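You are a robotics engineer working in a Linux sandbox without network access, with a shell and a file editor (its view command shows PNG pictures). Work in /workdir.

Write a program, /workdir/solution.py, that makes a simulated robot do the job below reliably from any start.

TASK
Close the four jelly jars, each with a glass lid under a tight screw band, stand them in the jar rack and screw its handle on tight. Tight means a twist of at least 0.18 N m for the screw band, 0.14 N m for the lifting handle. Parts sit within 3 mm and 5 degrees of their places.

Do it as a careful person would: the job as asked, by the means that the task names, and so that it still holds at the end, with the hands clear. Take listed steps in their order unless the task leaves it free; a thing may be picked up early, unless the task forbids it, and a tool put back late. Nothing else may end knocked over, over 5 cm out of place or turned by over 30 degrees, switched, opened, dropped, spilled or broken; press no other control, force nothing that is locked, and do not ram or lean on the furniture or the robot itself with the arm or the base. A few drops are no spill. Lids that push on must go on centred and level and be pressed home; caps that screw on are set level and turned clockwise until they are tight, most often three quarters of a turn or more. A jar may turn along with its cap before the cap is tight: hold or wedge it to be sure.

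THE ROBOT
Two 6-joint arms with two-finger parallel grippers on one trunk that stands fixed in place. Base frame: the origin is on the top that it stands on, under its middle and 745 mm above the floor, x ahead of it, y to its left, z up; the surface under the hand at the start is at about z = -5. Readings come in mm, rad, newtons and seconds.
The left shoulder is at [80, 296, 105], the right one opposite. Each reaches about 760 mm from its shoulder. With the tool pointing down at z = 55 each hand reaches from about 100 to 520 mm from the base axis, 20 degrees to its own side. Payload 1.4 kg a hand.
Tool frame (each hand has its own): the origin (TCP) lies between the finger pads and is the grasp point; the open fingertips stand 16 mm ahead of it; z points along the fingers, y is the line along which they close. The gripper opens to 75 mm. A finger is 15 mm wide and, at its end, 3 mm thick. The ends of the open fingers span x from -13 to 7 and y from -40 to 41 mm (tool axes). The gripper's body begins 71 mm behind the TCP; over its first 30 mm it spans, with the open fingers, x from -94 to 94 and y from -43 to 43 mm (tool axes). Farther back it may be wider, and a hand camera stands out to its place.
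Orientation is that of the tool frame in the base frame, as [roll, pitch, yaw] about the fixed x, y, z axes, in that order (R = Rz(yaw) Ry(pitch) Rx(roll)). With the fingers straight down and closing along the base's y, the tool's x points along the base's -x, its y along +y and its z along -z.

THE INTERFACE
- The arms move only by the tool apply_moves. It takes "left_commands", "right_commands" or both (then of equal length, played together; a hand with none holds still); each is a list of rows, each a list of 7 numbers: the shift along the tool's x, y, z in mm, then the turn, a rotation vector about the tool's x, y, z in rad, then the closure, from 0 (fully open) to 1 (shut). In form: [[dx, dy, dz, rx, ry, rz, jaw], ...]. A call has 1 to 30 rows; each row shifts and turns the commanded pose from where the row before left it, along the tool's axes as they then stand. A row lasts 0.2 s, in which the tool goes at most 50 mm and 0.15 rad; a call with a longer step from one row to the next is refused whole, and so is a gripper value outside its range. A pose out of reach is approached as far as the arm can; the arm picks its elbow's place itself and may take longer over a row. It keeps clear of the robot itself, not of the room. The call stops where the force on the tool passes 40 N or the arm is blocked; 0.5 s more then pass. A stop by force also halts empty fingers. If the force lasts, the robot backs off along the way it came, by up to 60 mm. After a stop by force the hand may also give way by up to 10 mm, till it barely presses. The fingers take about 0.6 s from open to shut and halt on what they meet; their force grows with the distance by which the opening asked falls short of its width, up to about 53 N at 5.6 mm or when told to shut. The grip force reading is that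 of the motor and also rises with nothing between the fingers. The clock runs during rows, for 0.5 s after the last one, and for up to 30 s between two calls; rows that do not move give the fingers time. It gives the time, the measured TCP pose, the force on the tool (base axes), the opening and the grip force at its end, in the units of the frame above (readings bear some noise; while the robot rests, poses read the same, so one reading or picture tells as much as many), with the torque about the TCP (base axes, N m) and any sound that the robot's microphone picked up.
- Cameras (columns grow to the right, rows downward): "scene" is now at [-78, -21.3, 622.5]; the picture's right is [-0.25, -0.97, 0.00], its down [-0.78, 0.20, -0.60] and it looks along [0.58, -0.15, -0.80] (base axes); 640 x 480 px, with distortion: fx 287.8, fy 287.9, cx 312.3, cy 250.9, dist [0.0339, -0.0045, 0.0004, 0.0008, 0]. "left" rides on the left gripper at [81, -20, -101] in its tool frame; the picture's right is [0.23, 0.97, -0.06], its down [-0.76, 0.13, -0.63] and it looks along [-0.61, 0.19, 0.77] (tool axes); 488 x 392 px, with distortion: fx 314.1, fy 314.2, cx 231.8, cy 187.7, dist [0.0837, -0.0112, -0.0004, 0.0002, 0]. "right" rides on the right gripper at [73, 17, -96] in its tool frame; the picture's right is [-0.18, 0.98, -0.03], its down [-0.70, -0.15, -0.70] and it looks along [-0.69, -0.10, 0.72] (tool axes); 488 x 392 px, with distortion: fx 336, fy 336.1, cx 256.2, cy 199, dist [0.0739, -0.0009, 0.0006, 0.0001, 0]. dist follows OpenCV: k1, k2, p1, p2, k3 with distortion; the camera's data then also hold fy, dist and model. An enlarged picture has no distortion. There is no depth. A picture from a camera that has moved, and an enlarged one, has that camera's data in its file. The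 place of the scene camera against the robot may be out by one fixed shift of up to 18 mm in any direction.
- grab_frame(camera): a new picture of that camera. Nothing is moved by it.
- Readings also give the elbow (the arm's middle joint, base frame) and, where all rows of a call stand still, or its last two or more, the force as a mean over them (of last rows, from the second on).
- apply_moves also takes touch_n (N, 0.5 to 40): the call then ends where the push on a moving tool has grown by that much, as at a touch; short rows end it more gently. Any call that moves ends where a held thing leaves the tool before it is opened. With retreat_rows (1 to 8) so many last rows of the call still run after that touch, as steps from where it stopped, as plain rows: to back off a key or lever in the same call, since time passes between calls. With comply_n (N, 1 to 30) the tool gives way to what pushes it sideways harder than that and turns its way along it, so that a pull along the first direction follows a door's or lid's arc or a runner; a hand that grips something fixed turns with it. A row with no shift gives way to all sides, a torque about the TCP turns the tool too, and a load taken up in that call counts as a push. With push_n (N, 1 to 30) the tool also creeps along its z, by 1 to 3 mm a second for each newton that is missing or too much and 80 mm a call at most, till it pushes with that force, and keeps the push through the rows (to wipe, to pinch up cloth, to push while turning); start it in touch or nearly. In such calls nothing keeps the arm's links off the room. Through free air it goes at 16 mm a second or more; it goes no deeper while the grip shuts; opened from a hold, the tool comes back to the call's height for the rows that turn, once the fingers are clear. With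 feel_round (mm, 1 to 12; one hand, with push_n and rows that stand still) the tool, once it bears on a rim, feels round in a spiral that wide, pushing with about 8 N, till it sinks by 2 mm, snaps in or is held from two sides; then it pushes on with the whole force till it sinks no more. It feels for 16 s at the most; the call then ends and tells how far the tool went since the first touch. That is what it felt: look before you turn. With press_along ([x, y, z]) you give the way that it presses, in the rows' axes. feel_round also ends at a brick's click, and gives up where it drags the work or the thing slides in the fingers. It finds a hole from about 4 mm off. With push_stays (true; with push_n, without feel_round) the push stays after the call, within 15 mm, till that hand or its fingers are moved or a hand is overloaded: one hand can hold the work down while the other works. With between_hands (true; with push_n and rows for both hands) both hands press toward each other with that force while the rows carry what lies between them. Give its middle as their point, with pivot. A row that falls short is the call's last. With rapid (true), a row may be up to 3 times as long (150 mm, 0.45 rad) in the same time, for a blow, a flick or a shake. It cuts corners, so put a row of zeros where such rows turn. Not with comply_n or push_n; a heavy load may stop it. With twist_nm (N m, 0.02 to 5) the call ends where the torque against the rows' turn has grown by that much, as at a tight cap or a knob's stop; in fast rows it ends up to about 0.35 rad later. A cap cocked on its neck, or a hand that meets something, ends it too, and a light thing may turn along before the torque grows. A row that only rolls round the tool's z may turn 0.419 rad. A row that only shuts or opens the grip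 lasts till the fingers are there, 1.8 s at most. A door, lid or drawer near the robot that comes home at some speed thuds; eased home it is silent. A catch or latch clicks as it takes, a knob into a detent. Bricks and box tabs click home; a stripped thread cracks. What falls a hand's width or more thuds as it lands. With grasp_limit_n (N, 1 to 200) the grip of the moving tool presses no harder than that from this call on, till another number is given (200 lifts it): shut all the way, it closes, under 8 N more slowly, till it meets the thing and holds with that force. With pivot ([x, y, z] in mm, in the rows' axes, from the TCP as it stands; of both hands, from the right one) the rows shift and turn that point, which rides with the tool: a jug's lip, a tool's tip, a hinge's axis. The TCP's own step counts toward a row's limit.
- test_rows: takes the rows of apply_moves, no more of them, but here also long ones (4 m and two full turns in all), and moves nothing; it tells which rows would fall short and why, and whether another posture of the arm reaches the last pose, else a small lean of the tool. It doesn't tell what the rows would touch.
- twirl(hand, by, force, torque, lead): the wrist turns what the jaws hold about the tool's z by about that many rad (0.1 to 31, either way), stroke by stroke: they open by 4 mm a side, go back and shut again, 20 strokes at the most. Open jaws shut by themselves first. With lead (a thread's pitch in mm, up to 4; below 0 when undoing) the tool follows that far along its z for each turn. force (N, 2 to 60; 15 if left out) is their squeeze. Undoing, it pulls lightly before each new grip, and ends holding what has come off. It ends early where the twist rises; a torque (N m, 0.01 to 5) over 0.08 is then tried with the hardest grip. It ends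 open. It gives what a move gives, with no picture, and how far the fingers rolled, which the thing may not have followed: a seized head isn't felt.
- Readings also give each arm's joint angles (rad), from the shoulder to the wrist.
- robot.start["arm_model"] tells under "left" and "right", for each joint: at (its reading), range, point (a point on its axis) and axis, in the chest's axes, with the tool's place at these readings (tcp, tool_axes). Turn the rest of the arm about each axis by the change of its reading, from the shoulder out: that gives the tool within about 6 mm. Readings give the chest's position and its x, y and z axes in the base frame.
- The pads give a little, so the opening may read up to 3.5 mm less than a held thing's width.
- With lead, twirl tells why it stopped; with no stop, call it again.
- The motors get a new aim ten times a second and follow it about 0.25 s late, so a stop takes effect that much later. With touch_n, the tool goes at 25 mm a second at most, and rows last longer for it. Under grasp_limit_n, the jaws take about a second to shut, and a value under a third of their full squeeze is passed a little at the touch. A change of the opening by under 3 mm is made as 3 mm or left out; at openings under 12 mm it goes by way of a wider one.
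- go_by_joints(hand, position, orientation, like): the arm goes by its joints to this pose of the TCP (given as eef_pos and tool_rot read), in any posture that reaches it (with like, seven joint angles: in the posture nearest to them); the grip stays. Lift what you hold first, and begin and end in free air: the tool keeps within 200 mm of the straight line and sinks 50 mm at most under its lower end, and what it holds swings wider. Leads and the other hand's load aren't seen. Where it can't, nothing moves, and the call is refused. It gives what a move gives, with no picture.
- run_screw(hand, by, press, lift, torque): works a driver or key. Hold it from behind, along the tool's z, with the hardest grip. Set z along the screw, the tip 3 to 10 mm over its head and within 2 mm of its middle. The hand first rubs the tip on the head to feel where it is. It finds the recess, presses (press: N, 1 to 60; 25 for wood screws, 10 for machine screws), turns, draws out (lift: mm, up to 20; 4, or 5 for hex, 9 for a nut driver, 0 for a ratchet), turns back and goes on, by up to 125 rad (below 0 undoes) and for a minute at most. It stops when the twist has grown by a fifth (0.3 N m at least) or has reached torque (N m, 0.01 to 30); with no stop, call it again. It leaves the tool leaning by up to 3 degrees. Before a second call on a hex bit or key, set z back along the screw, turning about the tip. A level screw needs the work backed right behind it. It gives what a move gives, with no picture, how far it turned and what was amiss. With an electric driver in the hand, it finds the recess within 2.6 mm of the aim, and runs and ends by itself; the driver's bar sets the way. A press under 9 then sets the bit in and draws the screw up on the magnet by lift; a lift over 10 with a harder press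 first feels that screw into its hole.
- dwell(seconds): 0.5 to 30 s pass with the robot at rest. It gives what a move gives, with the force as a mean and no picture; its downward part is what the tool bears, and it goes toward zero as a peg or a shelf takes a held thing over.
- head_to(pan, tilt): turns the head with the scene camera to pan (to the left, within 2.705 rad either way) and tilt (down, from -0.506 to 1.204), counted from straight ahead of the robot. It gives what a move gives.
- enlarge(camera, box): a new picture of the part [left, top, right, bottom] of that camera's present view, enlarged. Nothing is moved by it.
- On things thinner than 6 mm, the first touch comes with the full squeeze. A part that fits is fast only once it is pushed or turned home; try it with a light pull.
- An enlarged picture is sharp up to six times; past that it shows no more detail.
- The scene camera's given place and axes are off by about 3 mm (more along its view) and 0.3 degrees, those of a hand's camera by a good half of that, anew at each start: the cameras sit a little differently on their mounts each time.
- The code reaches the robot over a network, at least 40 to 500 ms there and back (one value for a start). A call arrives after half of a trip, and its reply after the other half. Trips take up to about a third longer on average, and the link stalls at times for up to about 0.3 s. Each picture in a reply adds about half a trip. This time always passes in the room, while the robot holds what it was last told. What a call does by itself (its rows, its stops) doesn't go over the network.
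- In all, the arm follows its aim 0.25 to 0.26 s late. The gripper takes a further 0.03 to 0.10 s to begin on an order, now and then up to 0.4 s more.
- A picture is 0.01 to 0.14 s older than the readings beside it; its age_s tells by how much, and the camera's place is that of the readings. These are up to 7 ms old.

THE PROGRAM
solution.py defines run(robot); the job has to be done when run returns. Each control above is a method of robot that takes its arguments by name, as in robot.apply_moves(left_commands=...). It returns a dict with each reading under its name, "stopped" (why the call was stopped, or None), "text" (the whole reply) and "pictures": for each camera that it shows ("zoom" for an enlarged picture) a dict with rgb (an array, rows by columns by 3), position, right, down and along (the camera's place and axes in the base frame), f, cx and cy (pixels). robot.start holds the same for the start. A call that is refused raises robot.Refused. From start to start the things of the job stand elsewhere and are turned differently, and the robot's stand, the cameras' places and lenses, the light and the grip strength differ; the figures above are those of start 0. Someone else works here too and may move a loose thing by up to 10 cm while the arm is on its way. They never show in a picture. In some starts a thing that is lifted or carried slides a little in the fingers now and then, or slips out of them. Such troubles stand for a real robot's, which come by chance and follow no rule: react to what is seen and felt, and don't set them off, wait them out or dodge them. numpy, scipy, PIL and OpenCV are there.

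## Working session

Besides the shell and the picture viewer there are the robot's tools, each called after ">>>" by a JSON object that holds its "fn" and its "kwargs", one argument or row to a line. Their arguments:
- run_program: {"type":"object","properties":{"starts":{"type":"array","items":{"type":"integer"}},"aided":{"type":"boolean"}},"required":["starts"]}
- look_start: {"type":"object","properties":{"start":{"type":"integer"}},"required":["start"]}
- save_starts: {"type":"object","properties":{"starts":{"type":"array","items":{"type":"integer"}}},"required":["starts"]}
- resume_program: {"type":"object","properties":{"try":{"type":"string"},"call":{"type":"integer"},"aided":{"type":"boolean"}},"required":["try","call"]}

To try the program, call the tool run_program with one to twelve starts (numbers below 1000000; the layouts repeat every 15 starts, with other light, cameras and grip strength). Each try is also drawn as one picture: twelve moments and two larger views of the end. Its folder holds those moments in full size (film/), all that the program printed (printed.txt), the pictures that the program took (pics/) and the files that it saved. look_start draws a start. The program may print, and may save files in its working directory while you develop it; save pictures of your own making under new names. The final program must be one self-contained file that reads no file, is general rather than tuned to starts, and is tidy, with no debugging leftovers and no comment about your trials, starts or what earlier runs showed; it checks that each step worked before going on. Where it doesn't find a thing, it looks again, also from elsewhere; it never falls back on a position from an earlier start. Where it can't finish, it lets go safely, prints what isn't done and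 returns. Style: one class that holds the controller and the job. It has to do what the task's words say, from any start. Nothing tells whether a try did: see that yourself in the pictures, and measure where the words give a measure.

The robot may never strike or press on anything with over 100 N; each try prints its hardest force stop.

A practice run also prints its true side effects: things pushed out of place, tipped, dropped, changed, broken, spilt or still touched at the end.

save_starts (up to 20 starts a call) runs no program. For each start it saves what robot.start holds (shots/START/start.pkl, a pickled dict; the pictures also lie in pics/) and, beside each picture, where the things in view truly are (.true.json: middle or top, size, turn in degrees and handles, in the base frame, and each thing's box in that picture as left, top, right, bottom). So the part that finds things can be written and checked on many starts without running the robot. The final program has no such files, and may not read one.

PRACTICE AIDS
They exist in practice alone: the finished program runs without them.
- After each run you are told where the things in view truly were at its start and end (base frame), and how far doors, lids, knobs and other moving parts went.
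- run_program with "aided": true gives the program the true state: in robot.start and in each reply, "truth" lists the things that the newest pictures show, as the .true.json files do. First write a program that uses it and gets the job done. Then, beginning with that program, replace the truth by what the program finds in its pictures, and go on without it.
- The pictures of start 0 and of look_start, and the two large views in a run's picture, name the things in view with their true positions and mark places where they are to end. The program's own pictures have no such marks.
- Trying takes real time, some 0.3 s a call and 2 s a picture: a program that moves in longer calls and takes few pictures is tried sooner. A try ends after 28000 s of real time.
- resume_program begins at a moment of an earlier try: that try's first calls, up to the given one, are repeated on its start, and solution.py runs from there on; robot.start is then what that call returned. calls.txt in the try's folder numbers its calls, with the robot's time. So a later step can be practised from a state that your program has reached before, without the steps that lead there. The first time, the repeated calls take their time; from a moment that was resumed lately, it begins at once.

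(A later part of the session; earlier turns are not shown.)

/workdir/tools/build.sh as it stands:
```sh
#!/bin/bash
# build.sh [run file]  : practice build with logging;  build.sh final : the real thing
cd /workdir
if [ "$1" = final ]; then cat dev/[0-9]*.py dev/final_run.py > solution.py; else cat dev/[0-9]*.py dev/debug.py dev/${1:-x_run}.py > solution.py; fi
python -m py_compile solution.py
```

```bash
cd /workdir; cat dev/50_carry.py
```

```text
    # ---------------------------------------------------------------- picking and placing

    def grips(self, thing, tilts=0.0):
        """Poses of the tool in a thing's frame, tilted about the line of the pads."""
        by_band = thing.kind == "jar" and thing.stage >= THREADED and self.upright(thing)
        height, ahead = (thing.height - 11, 2) if by_band else GRIPS[thing.kind]
        fingertip_dip = np.copysign(5 * np.sin(tilts), np.cos(tilts)) * (thing.kind in COVERS)
        return shift(z=height + fingertip_dip) @ turn(Y, -tilts) @ DOWN @ shift(z=-ahead)

    def backed(self, thing, poses):
        """World poses of the tool from which open fingers no longer reach a thing that they held."""
        if thing.kind == "jar":
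            return poses @ shift(z=-np.where(poses[..., Z, 3] < JAR_SHOULDER, thing.height - 16, 36))
        return poses @ shift(z=-18 if self.on_rack(thing) else -36)

    def vantage(self, arm, pose, points, **scene):
        """A pose near the given one, and turned the same, from which a hand's camera sees these points best."""
        view = self.place_camera(self.lenses[arm.name], arm)
        tool = view.pose @ inv(arm.mount)
        visible = self.hand_outline(view, arm, tool)
        if arm.load:
            self.blank(view, visible, moved(tool @ arm.load_pose, self.hull(arm.load)))
        visible = cv2.erode(visible, np.ones((25, 25)), borderType=cv2.BORDER_CONSTANT, borderValue=0)
        offsets = np.mgrid[-100:101:20, -100:101:20, 0:61:20].reshape(3, -1).T
        poses = shift_to(offsets) @ pose
        _, seen = self.seen_share(view, visible, visible, self.project(view, moved(tool @ inv(poses), points)))
        costs = self.strain(arm, poses[:, None], 25 * (1 - seen) + norm(offsets, axis=1) / 20, grazing=False, **scene)
        return poses[np.argmin(costs)] if np.isfinite(costs.min()) else pose

    def locate(self, arm, thing, near):
        """Go to a pose near the given one, measure from there where a thing rests, and check its surroundings."""
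        self.travel(arm, self.vantage(arm, near, moved(thing.pose, self.hull(thing)[::7])))
        pose, score = self.measure(arm, thing, thing.pose)
        thing.lost = score < GOOD_FIT - 0.05
        thing.pose = pose = thing.pose if thing.lost else pose
        if not self.take_stock(self.look(arm)) or thing.lost or thing.pose is not pose:
            raise RuntimeError(f"a {thing.kind} or something near it isn't where it was")

    @staticmethod
    def holds(arm, thing):
        """Whether the opening of the fingers is that of a square hold on the thing."""
        return np.abs(np.subtract(WIDTHS[thing.kind], arm.width)).min() < 3

    def grasp(self, arm, thing, force=200):
        self.set_fingers(arm, 0, force)
        if not self.holds(arm, thing):
            self.set_fingers(arm, FULL_OPENING)
            raise RuntimeError(f"the {arm.name} hand missed a {thing.kind}")

    def take_hold(self, arm, thing, grip):
        self.focus = thing
        self.park(self.other(arm))
        self.locate(arm, thing, self.backed(thing, thing.pose @ grip))
        self.travel(arm, self.backed(thing, thing.pose @ grip), margin=10)
        self.settle(arm, thing.pose @ grip, 0.8)
        self.grasp(arm, thing, SQUEEZE)

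    def rise(self, arm, height):
        """Raise the tool, pitched outward only as far as the wrist's range makes necessary."""
        for joints in self.withdrawn(arm, self.joints(arm), [height], [0], np.linspace(0, 0.21, 8))[:1]:
            self.straight(arm, self.links(arm, joints)[-1], 0.25)

    def lift(self, arm, thing):
        """Raise a thing that the fingers have shut on."""
        held = inv(self.tool(arm)) @ thing.pose
        arm.load, arm.load_pose = thing, shift(y=-(held @ shift(z=norm(origin(held))))[Y, 3]) @ held
        self.rise(arm, LIFT)

    def see_at_hand(self, arm, thing, guess):
        """Pose against the tool of a thing at its fingers, from a guess at that, and how well its model fits."""
        middle = origin(self.tool(arm) @ guess @ shift(z=thing.height / 2))
        view = self.look(arm, middle, np.hypot(thing.radius, thing.height / 2) + 8)
        tool = view.pose @ inv(arm.mount)
        edges = [(moved(guess, body), mix) for body, mix in self.edges(thing, thing.pose)]
        visible = self.hand_outline(view, arm, tool)
        found, score = self.fit(view, edges, tool, (3, 1, 0.5, 0.3, 0.2, 0.3), 3, visible)
        for reach in (3, 8):
            slid, slid_score = self.fit(view, edges, tool, (4, 1 if arm.load else 4, 4, 0.7, 5, 0.7), reach, visible)
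            if slid_score > score + 0.04:
                found, score = slid, slid_score
        return inv(tool) @ found @ guess if score > FAIR_FIT else guess, score

    def see_load(self, arm):
        """Measure where the load is against the tool; returns how well its model fits."""
        arm.load_pose, score = self.see_at_hand(arm, arm.load, arm.load_pose)
        return score

    def check_load(self, arm):
        if self.see_load(arm) <= FAIR_FIT:
            raise RuntimeError(f"a {arm.load.kind} has slipped in the {arm.name} hand")

    def press(self, arm, depth):
        """Lower the load till it bears on something, by at least that depth if it can; returns its pose."""
        down = [float(value) for value in -self.tool(arm)[Z, :3]]
        self.send(arm, np.zeros((min(5 + int(depth / 1.3), 30), 6)), push_n=5, press_along=down)
        self.accept_pose(arm)
        return self.tool(arm) @ arm.load_pose

    def aim(self, arm, goal, jar):
        """Measure the load, and the jar or else the rack that it goes on; returns the corrected goal."""
        near = shift(z=SEATS[arm.load.kind][1] + LIFT) @ goal @ inv(arm.load_pose)
        if jar:
            self.locate(arm, jar, near)
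            correction = shift(*(origin(jar.pose @ shift(z=jar.height)) - origin(goal))[:2])
        else:
            correction = self.sight_rack(arm, near)
        self.check_load(arm)
        return correction @ goal

    def seat(self, arm, goal, jar=None):
        """Lower the load into its place on a jar or else on the rack; while it lands on a rim, try again close by."""
        (_, rim, slack), heights = SEATS[arm.load.kind], []
        for offset in SEAT_OFFSETS[:9 if jar else None]:
            if jar or not heights:
                goal = self.aim(arm, goal, jar)
                above = shift(z=rim + 6) @ goal
                self.travel(arm, above @ inv(arm.load_pose), margin=10)
            self.settle(arm, shift_to(offset) @ above @ inv(arm.load_pose))
            heights.append(self.press(arm, rim + 6)[Z, 3])
            level = self.see_load(arm) > GOOD_FIT and (self.tool(arm) @ arm.load_pose)[Z, Z] > np.cos(8 * DEG)
            if level and heights[-1] < max(goal[Z, 3] + slack, np.median(heights) - 0.55 * rim):
                return
            self.straight(arm, shift(z=above[Z, 3] - heights[-1]) @ self.tool(arm), 0.25)
            if not level:
                break
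        raise RuntimeError(f"a {arm.load.kind} doesn't go down into its place")

    def let_go(self, arm, thing):
        if arm.load:
            pose = self.tool(arm) @ arm.load_pose
            thing.pose = levelled(pose, pose[Z, 3]) if pose[Z, Z] > 0.9 else pose
        arm.load = None
        self.set_fingers(arm, FULL_OPENING)
        self.straight(arm, self.backed(thing, self.tool(arm)))

    def pick_costs(self, arm, thing, poses, grips):
        """How awkward it is to pick a thing at each of these poses with each of these grips."""
        picks = poses[..., None, :, :] @ grips
        stages = np.stack([picks, self.backed(thing, picks), shift(z=LIFT) @ picks], -3)
        return self.strain(arm, stages, ignore=[thing], width=FULL_OPENING)

    def put_costs(self, arm, thing, goals, grips, costs, rim=0.0, onto=None):
        """How awkward it is to put a thing at each of these poses with each of these grips."""
        puts = goals[:, None] @ grips
        stages = np.stack([puts, self.backed(thing, puts), shift(z=rim + LIFT) @ puts], -3)
        return self.strain(arm, stages, costs, ignore=[thing, onto], width=FULL_OPENING)

    def plan_carry(self, things, tilts, goals, costs=0.0, arms=None, **place):
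        """The easiest way for either arm to take one of these things to one of the goals, or None."""
        plans = []
        for arm, thing in itertools.product(arms or self.arms, things):
            spins = HEADINGS[::1 if thing.kind != "handle" else 6 if self.upright(thing) else 12]
            grips = self.grips(thing, tilts)
            picks = self.pick_costs(arm, thing, thing.pose @ spins, grips)
            hides_nut = (thing.kind == "handle") * np.abs(spins[:, X, Y, None])
            picks += 6 * hides_nut + self.random.uniform(0, 3 * thing.failures, picks.shape)
            slants = np.arcsin(np.sin(tilts)) * (abs(thing.pose[Z, Z]) > 0.9)
            extra = picks.min(0) + (slants / (18 * DEG)) ** 2 + np.reshape(costs, (-1, 1))
            puts = self.put_costs(arm, thing, goals, grips, extra + thing.failures, **place)
            goal, grip = np.unravel_index(np.argmin(puts), puts.shape)
            if np.isfinite(puts[goal, grip]):
                spin = spins[np.argmin(picks[:, grip])]
                plans.append(SimpleNamespace(cost=puts[goal, grip], arm=arm, thing=thing, spin=spin,
                                             grip=spin @ grips[grip], goal=goals[goal] @ inv(spin)))
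        return min(plans, key=lambda plan: plan.cost, default=None)

    def pick(self, plan):
        self.take_hold(plan.arm, plan.thing, plan.grip)
        self.lift(plan.arm, plan.thing)

    def free_spots(self, thing, arm):
        """Upright poses on bare table in every heading, with costs that favour room and an arm's easy reach."""
        places = CELLS[::3, ::3][self.on_table[::3, ::3]]
        cylinders = self.obstacles([thing])
        gaps = apart(places[:, None], cylinders) - cylinders[:, 2] - thing.radius
        reach, way = apart(places, self.base(arm)), apart(places, origin(thing.pose))
        costs = (((np.maximum(100 - gaps, 0) / 30) ** 2).max(1) + np.maximum(170 - places[:, X], 0) / 10
                 + (np.maximum(np.abs(reach - 265) - 65, 0) / 15) ** 2 + way / 150)
        free = np.flatnonzero(gaps.min(1) > 25)
        best = free[np.union1d(np.argsort(costs[free])[:50], np.argsort((costs + way / 25)[free])[:20])]
        return (shift_to(places[best])[:, None] @ HEADINGS[::2]).reshape(-1, 4, 4), np.repeat(costs[best], 12)

    def set_down(self, arm, goal):
        self.travel(arm, shift(z=LIFT) @ goal @ inv(arm.load_pose))
        self.see_load(arm)
        self.straight(arm, shift(z=8) @ goal @ inv(arm.load_pose))
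        if self.press(arm, 12)[Z, 3] > goal[Z, 3] + 12 + 5 * arm.load.failures:
            raise RuntimeError(f"something is in the way under a {arm.load.kind}")
        self.let_go(arm, arm.load)

    def put_aside(self, arm, receiver):
        """Set the load down as it was picked up, if possible within an arm's easy reach."""
        thing = arm.load
        goals, costs = self.free_spots(thing, receiver)
        goals = (goals[:, None] @ self.rest(thing, thing.pose) @ HEADINGS[::12]).reshape(-1, 4, 4)
        costs = self.put_costs(arm, thing, goals, inv(arm.load_pose)[None], np.repeat(costs, 2)[:, None])
        if np.isinf(costs.min()):
            raise RuntimeError(f"there is no room for a {thing.kind}")
        self.set_down(arm, goals[np.argmin(costs)])

    def carry(self, plan):
        self.pick(plan)
        self.set_down(plan.arm, plan.goal)
        plan.thing.moves += 1

    def make_room(self, thing):
        """Move a neighbour away from a thing, or else narrow the fence's margin near it and take a closer look."""
        place = self.middle(thing)
        for other in sorted(self.known(), key=lambda other: apart(self.middle(other), place))[1:4]:
            if self.upright(other) and not self.on_rack(other) and apart(self.middle(other), place) < 170:
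                spots, costs = self.free_spots(other, self.nearest_arm(other.pose))
                costs += np.maximum(220 - apart(origin(spots), place), 0) / 4
                if plan := self.plan_carry([other], CARRY_TILTS, spots, costs):
                    self.carry(plan)
                    return
        self.clutter[(apart(self.clutter, place) < 200) & (self.clutter[:, 2] <= FENCE_MARGIN), 2] *= 0.65
        thing.lost = True
        self.look_over(place)
        raise RuntimeError(f"no hand gets at a {thing.kind}")

    def relocate(self, things, tilts, goals, costs):
        """Move one of these things to one of the goals, or else make room for that."""
        if plan := self.plan_carry(things, tilts, goals, costs):
            self.carry(plan)
        else:
            self.make_room(things[0])

    def bring(self, things, receiver):
        """Move one of these like things into an arm's easy reach."""
        nearest = min(things, key=lambda thing: apart(origin(thing.pose), self.base(receiver)))
        self.relocate(things, CARRY_TILTS, *self.free_spots(nearest, receiver))

    def stand_up(self, thing, receiver):
        """Stand up a thing that doesn't stand, or else lay it on its side where that can be done next."""
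        spots, costs = self.free_spots(thing, receiver)
        tips = np.array([0, -7, 7, -14, 14]) * DEG
        standing = spots[:, None] @ shift(z=12 * np.abs(np.sin(tips))) @ turn(Y, tips)
        lying = spots[:, None] @ self.rest(thing, turn(Y, np.pi / 2)) @ HEADINGS[::12]
        raising = self.grips(thing, np.array([-60, -54, -45, 45, 64, 68]) * DEG)
        later = np.minimum(self.pick_costs(receiver, thing, lying, raising).min((1, 2)), 25) + 8 * (1 + thing.moves)
        costs = np.column_stack([costs[:, None] + (tips / (8 * DEG)) ** 2, costs + later, costs + later])
        self.relocate([thing], RAISING_TILTS, np.hstack([standing, lying]).reshape(-1, 4, 4), costs.ravel())

    def turn_over(self, cover):
        """Right an upturned lid or band: one hand holds it out on edge and the other takes it by its top."""
        arm = self.nearest_arm(cover.pose)
        taker = self.other(arm)
        x, y, z = self.random.uniform((170, -120, 80), (380, 120, 270), (8000, 3)).T
        swing, slope, spin = self.random.uniform(-1, 1, (3, len(z))) * [[0.3], [0.4], [np.pi]]
        poses = shift(x, y, z) @ turn(Z, swing - taker.side * np.pi / 2) @ turn(Y, np.pi / 2 + slope) @ turn(Z, spin)
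        reaches = turn(Z, np.pi / 2) @ self.grips(cover) @ shift(z=[-35, cover.kind == "lid"])
        offered = self.joint_room(arm, self.angles(arm, poses @ self.grips(cover, np.pi))) > 0.25
        costs = self.strain(taker, poses[:, None] @ reaches, np.where(offered, z / 60, np.inf), grazing=False)
        easy = np.isfinite(costs)
        plan = easy.any() and self.plan_carry([cover], np.pi + CARRY_TILTS[:9], poses[easy], costs[easy], [arm])
        if not plan:
            self.make_room(cover)
            return
        self.pick(plan)
        self.travel(arm, plan.goal @ inv(arm.load_pose))
        pose = self.tool(arm) @ arm.load_pose @ plan.spin
        self.travel(taker, pose @ reaches[0])
        seen, _ = self.see_at_hand(taker, cover, inv(self.tool(taker)) @ pose)
        self.settle(taker, self.tool(taker) @ seen @ reaches[1], 1.2)
        self.grasp(taker, cover, SQUEEZE)
        taker.load, taker.load_pose, arm.load = cover, inv(reaches[1]), None
        cover.pose = levelled(cover.pose, 0.0)
        self.let_go(arm, cover)
        self.park(arm)
        self.put_aside(taker, taker)
```

```bash
cd /workdir; cat dev/60_job.py
```

```text
    # ---------------------------------------------------------------- screwing

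    def roll(self, arm, poses):
        """The last motor's angle, counted clockwise, at poses of the tool."""
        return arm.side * (self.angles(arm, poses)[..., 5] - arm.offsets[5])

    def rolled(self, arm, axes, grip, roll):
        """Poses of the tool for a grip in frames that are turned about their z axes till the roll is as given."""
        for _ in range(4):
            axes = axes @ turn(Z, self.roll(arm, axes @ grip) - roll)
        return axes @ grip

    def stroke(self, arm, axis, angle, pitch, step, **options):
        """Swing the tool clockwise about the z axis of a frame, down a thread of that pitch, by a step a row and
        no farther than the arm can.  Returns whether a rising twist ended it."""
        start = inv(axis) @ self.tool(arm, arm.command)
        angles = np.linspace(0, angle, int(abs(angle) / step) + 2)[1:]
        joints = self.angles(arm, axis @ shift(z=-pitch * angles / (2 * np.pi)) @ turn(Z, -angles) @ start)
        return self.play(arm, joints[np.minimum.accumulate(self.joint_room(arm, joints)) > 0], **options)

    def tighten(self, arm, axis, angle, pitch, twist):
        """A stroke that ends at a twist, with a slow second try.  Returns whether both met that twist at once;
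        a stop later in the stroke may be a hand that meets something, so a fresh grip has to confirm it."""
        start = self.tool(arm)
        return (self.stroke(arm, axis, angle, pitch, 0.065, twist_nm=twist)
                and self.stroke(arm, axis, 12 * DEG, 0.0, 0.02, twist_nm=twist)
                and norm(rotation_vector(inv(start) @ self.tool(arm))) < 12 * DEG)

    def roll_to(self, arm, roll):
        """Axis and angle of the stroke about the load's axis that ends at that roll."""
        tool = self.tool(arm, arm.command)
        axis, rough = tool @ arm.load_pose, roll - self.roll(arm, tool)
        end = self.rolled(arm, axis, inv(arm.load_pose), roll) @ arm.load_pose
        return axis, rough - rotation_vector(turn(Z, rough) @ inv(axis) @ end)[Z]

    def plan_meeting(self, arm):
        """A pose of the held jar at which the hand can turn its band, and the other hand's pose on its body."""
        holder, jar, grip, count = self.other(arm), arm.load, inv(arm.load_pose), 30000
        places = self.random.uniform((120, -260, 25), (500, 260, 170), (count, 3))
        swing, tilt, side, slant = self.random.uniform((-0.9, 0.2, -0.9, 1.6), (0.9, 0.8, 0.9, 1.85), (count, 4)).T
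        heading = np.arctan2(*(places - self.base(arm)).T[1::-1]) + swing
        poses = shift_to(places) @ turn(Z, heading) @ turn(Y, -tilt)
        turns = self.rolled(arm, poses[:, None], grip, np.linspace(-ROLL, ROLL, 5))
        holds = poses @ shift(z=HOLD_HEIGHT) @ turn(Z, np.pi + side) @ turn(Y, -slant) @ DOWN
        holds = holds[:, None] @ shift(z=[0, -65])
        costs = (places[:, Z] + np.maximum(200 - places[:, X], 0)) / 30 + 4 * tilt
        costs += apart(places, origin(jar.pose)) / 100
        costs[np.isnan(np.hstack([self.solve(arm, turns), self.solve(holder, holds)])).any((1, 2))] = np.inf
        order = np.argsort(costs)[:np.isfinite(costs).sum()]
        for batch in np.split(order, range(200, len(order), 200)):
            totals = self.strain(holder, holds[batch], costs[batch], grazing=False)
            totals = self.strain(arm, turns[batch], totals, grazing=False)
            for index in batch[np.argsort(totals)[:(totals < costs[batch] + 8).sum()]]:
                gaps = self.clearance(arm, self.angles(arm, turns[index]), load=(None, None),
                                      others_joints=self.angles(holder, holds[index, 0]))
                if gaps.min() > 25:
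                    return poses[index], holds[index, 0]
        raise RuntimeError("there is no room for both hands on a jar")

    # ---------------------------------------------------------------- the job

    def screw_costs(self, arm, jar, poses):
        """How awkward it is for a hand to turn a band on a jar that stands at each of these poses."""
        axes = shift_to(origin(poses) * (1, 1, 0))[:, None] @ shift(z=[100] * 5 + [130])
        return self.strain(arm, self.rolled(arm, axes, DOWN, ROLL * np.array([-1, -0.5, 0, 0.5, 1, -1])), ignore=[jar])

    def close_jar(self, jar):
        """The next step in closing a jar, with the arm to which the least has to be brought."""
        astray = {arm.name: self.screw_costs(arm, jar, jar.pose[None])[0] > 6 for arm in self.arms}

        def errands(arm):
            far = [min(apart(origin(part.pose), self.base(arm)) for part in self.known(kind)) > 460
                   for kind in COVERS[jar.stage:]]
            return sum(far) + 1.1 * astray[arm.name] + apart(origin(jar.pose), self.base(arm)) / 9000

        arm = min(self.arms, key=errands)
        if astray[arm.name]:
            spots, costs = self.free_spots(jar, arm)
            self.relocate([jar], CARRY_TILTS, spots, costs + 3 * self.screw_costs(arm, jar, spots))
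        elif jar.stage == OPEN:
            self.put_lid(arm, jar)
        elif jar.stage == LIDDED:
            self.put_band(arm, jar)
        else:
            self.take_hold(arm, jar, inv(jar.pose) @ self.rolled(arm, jar.pose, self.grips(jar), 0.0))
            self.tighten_band(arm, jar)

    def put_lid(self, receiver, jar):
        """Put a lid on a jar, or else bring one nearer."""
        height, rim, _ = SEATS["lid"]
        goals = shift(*origin(jar.pose)[:2], height) @ HEADINGS
        plan = self.plan_carry(self.known("lid"), np.arange(-10, 26, 5) * DEG, goals, rim=rim, onto=jar)
        if not plan:
            self.bring(self.known("lid"), receiver)
            return
        self.pick(plan)
        self.seat(plan.arm, plan.goal, jar)
        self.join(plan.thing, jar)
        self.let_go(plan.arm, plan.thing)
        self.locate(plan.arm, jar, self.tool(plan.arm))

    def put_band(self, arm, jar):
        """Put a band on a jar and screw it on, or else bring one nearer.
        A band that isn't on its thread may spring off, so the hand keeps hold of it throughout."""
        height, rim, _ = SEATS["band"]
        bands = self.known("band")
        grip = self.grips(bands[0])
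        goal = self.rolled(arm, shift(*origin(jar.pose)[:2], height), grip, -ROLL) @ inv(grip)
        plan = self.plan_carry(bands, np.zeros(1), goal[None], arms=[arm], rim=rim, onto=jar)
        if not plan:
            self.bring(bands, arm)
            return
        self.pick(plan)
        self.seat(arm, plan.goal, jar)
        self.stroke(arm, *self.roll_to(arm, ROLL), BAND_PITCH, 0.14, push_n=4)
        self.accept_pose(arm)
        self.join(plan.thing, jar)
        jar.pose = self.tool(arm) @ arm.load_pose @ shift(z=plan.thing.height - jar.height)
        self.tighten_band(arm, jar)

    def join(self, cover, jar):
        """Count a lid or band as part of a jar from now on."""
        self.things = [thing for thing in self.things if thing is not cover]
        self.set_stage(jar, jar.stage + 1)

    def tighten_band(self, arm, jar):
        """Lift a jar by the band that the hand holds, tighten that against the other hand, and set the jar down."""
        holder = self.other(arm)
        self.lift(arm, jar)
        self.see_load(arm)
        meeting, hold = self.plan_meeting(arm)
        self.travel(arm, self.rolled(arm, meeting, inv(arm.load_pose), -ROLL))
        self.check_load(arm)
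        hold = shift_to(origin(self.tool(arm) @ arm.load_pose @ shift(z=HOLD_HEIGHT)) - origin(hold)) @ hold
        self.travel(holder, hold @ shift(z=-65))
        try:
            self.settle(holder, hold, 1.2)
            self.turn_band(arm, holder, jar)
        finally:
            self.set_fingers(holder, FULL_OPENING)
            self.accept_pose(holder)
            self.straight(holder, self.tool(holder) @ shift(z=-65))
        self.park(holder)
        self.put_aside(arm, self.nearest_arm(self.rack))

    def turn_band(self, arm, holder, jar):
        """Turn a band till it is tight.  The holder lets the jar go back with the band between the strokes."""
        for _ in range(6):
            self.set_fingers(holder, 0)
            if holder.width < 10:
                band = self.new_thing("band", jar.pose)
                band.lost, jar.lost = False, True
                arm.load, arm.load_pose = band, arm.load_pose @ shift(z=jar.height - band.height)
                self.things.append(band)
                self.set_stage(jar, LIDDED)
                raise RuntimeError("a band's thread hasn't caught")
            if self.tighten(arm, *self.roll_to(arm, ROLL), BAND_PITCH, BAND_TWIST):
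                self.set_stage(jar, TIGHT)
                arm.load_pose = arm.load_pose @ shift(z=JAR_HEIGHTS[THREADED] - jar.height)
                return
            self.set_fingers(holder, FULL_OPENING)
            self.stroke(arm, *self.roll_to(arm, -ROLL), BAND_PITCH, 0.14)
        raise RuntimeError("a band doesn't get tight")

    def sight_rack(self, arm, near):
        """Go to a pose near the given one and measure from there how the rack differs from its noted pose.
        Where the hand sees too little of the plate, the head has to confirm that it hasn't moved."""
        self.travel(arm, self.vantage(arm, near, moved(self.rack, rims((40, 0), (PLATE_RADIUS, 0))[::3])))
        seen = self.see_rack(self.look(arm, origin(self.rack), PLATE_RADIUS), self.rack, close=True)
        if seen is None and self.take_stock(self.look()):
            seen = self.rack
        if seen is None or apart(origin(seen), origin(self.rack)) > 15:
            raise RuntimeError("the rack isn't where it should be")
        return seen @ inv(self.rack)

    def rack_jar(self, jars):
        """Stand one of the closed jars in the farthest empty ring, or else bring one nearer."""
        racked = [origin(jar.pose) for jar in self.known("jar") if jar.stage == RACKED]
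        rings = origin(self.rack @ HEADINGS[::6] @ shift(RING_OFFSET, RING_OFFSET))
        ring = max((ring for ring in rings if all(apart(ring, place) > 30 for place in racked)),
                   key=lambda ring: apart(ring, self.base(self.nearest_arm(self.rack))))
        plan = self.plan_carry(jars, np.arange(-10, 36, 5) * DEG, shift_to(ring) @ HEADINGS, rim=RING_HEIGHT)
        if not plan:
            self.bring(jars, self.nearest_arm(self.rack))
            return
        arm, jar = plan.arm, plan.thing
        self.pick(plan)
        self.seat(arm, plan.goal)
        jar.stage = RACKED
        self.let_go(arm, jar)

    def mount_handle(self, handle):
        """Put the standing handle on the rack's stud, or else bring it nearer."""
        height, rim, _ = SEATS["handle"]
        plan = self.plan_carry([handle], np.arange(-10, 36, 5) * DEG, levelled(self.rack, height) @ HEADINGS, rim=rim)
        if not plan:
            self.bring([handle], self.nearest_arm(self.rack))
            return
        arm = plan.arm
        self.pick(plan)
        self.seat(arm, plan.goal)
        handle.stage = THREADED
        self.let_go(arm, handle)

    def plan_stroke(self, handle):
        """Arm, grip and angle for as long a stroke on the mounted handle as comes easily."""
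        grips = (HEADINGS[::6, None] @ self.grips(handle, np.arange(-50, 51, 5) * DEG)).reshape(-1, 4, 4)
        sweeps = np.array([200, 160, 130, 110, 90, 70, 50, 30, 15]) * DEG
        strokes = (handle.pose @ turn(Z, np.linspace(0, -sweeps, 6).T))[:, None] @ grips[:, None]
        stages = np.concatenate([strokes, self.backed(handle, strokes[:, :, ::5])], 2)
        costs = 20 / sweeps[:, None] + 8 * (1 + grips[:, Z, Z])
        costs = np.array([self.strain(arm, stages, costs, ignore=[handle], width=FULL_OPENING) for arm in self.arms])
        if np.isinf(costs.min()):
            raise RuntimeError("no hand can turn the handle")
        arm, sweep, grip = np.unravel_index(np.argmin(costs), costs.shape)
        return self.arms[arm], grips[grip], sweeps[sweep]

    def screw_handle(self, handle):
        """Give the mounted handle one stroke, which ends early once it is tight."""
        arm, grip, sweep = self.plan_stroke(handle)
        self.take_hold(arm, handle, grip)
        if self.tighten(arm, handle.pose, sweep, HANDLE_PITCH, HANDLE_TWIST):
            handle.stage = TIGHT
        handle.pose = handle.pose @ turn(Z, rotation_vector(inv(handle.pose) @ self.tool(arm) @ inv(grip))[Z])
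        self.let_go(arm, handle)

    def next_step(self):
        if self.rack is None:
            self.survey()
        for arm in self.arms:
            if not arm.calibrated:
                self.calibrate(arm)
        if not self.take_stock(self.turn_head(0.0)):
            self.recover()
        if not all(thing.searches for thing in self.missing()):
            self.search()
        jars, handles = [jar for jar in self.known("jar") if jar.stage != RACKED], self.known("handle")
        unclosed = [jar for jar in jars if jar.stage < TIGHT and all(map(self.known, COVERS[jar.stage:]))]
        lying = [jar for jar in jars if jar.pose[Z, Z] < np.cos(7 * DEG)]
        lying += [thing for thing in self.known("band") + handles * (not unclosed) if not self.upright(thing)]
        upturned = [thing for thing in self.known() if thing.kind in COVERS and thing.pose[Z, Z] < -0.9]
        if upturned:
            self.focus = upturned[0]
            self.turn_over(self.focus)
        elif lying:
            self.focus = lying[0]
            self.stand_up(self.focus, self.nearest_arm(self.rack))
        elif unclosed:
            self.focus = min(unclosed, key=lambda jar: (jar.failures // 3, -jar.stage, abs(jar.pose[Y, 3])))
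            self.close_jar(self.focus)
        elif self.missing():
            self.search_afresh()
        elif jars:
            self.rack_jar(jars)
        elif handles[0].stage == OPEN:
            self.mount_handle(handles[0])
        else:
            self.screw_handle(handles[0])

    def clear_hands(self):
        """Set down whatever a hand still holds and fold the arms away."""
        for arm in sorted(self.arms, key=lambda arm: bool(arm.load)):
            if arm.load and not self.holds(arm, arm.load):
                arm.load.lost, arm.load = True, None
            if arm.load:
                self.rise(arm, RING_HEIGHT)
                self.put_aside(arm, arm)
            self.set_fingers(arm, FULL_OPENING)
            self.park(arm)

    def look_around(self):
        for pan in HEAD_PANS:
            self.take_stock(self.turn_head(pan))

    def recover(self):
        """Clear the hands and see anew where everything is."""
        if self.missing() and any(arm.load for arm in self.arms):
            self.look_around()
        self.clear_hands()
        self.follow_rack()
        self.look_around()

    def attempt(self, action):
        """Returns whether an action went through."""
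        try:
            action()
        except (RuntimeError, self.robot.Refused) as trouble:
            self.note(trouble)
            self.focus.failures += 1
            return False
        return True

    def put_down_here(self):
        """As a last resort, lower what a hand holds till it bears on whatever is under it, and let go."""
        for arm in self.arms:
            if arm.load:
                for _ in range(5):
                    self.press(arm, 40)
                self.let_go(arm, arm.load)

    def undone(self):
        """What is still to do, in words."""
        stages = [thing.stage for thing in self.things if thing.kind == "jar"]
        handle = next(thing for thing in self.things if thing.kind == "handle")
        counts = {"jar(s) not closed tight": sum(stage < TIGHT for stage in stages),
                  "jar(s) not in the rack": sum(stage < RACKED for stage in stages),
                  "handle not screwed on tight": int(handle.stage < TIGHT)}
        return ", ".join(f"{count} {words}" for words, count in counts.items() if count)

    def work(self):
        """Do the job step by step, recovering from those that fail, and leave the hands empty and clear."""
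        setbacks = 0
        for _ in range(MOST_STEPS):
            if not self.undone() or setbacks > MOST_SETBACKS:
                break
            ready = not setbacks or self.rack is None or self.attempt(self.recover)
            setbacks = 0 if ready and self.attempt(self.next_step) else setbacks + 1
        if self.rack is not None and not self.attempt(self.clear_hands):
            self.attempt(self.put_down_here)
            self.attempt(self.clear_hands)
        print(f"Not done: {self.undone()}." if self.undone() else "Four jars closed and racked, handle tight.")

    def note(self, trouble):
        print("Setback:", trouble)
```

```bash
cd /workdir; tools/build.sh x_drop; cp -r dev tmp/dev_037; wc -l solution.py
```

```text
1885 solution.py
```

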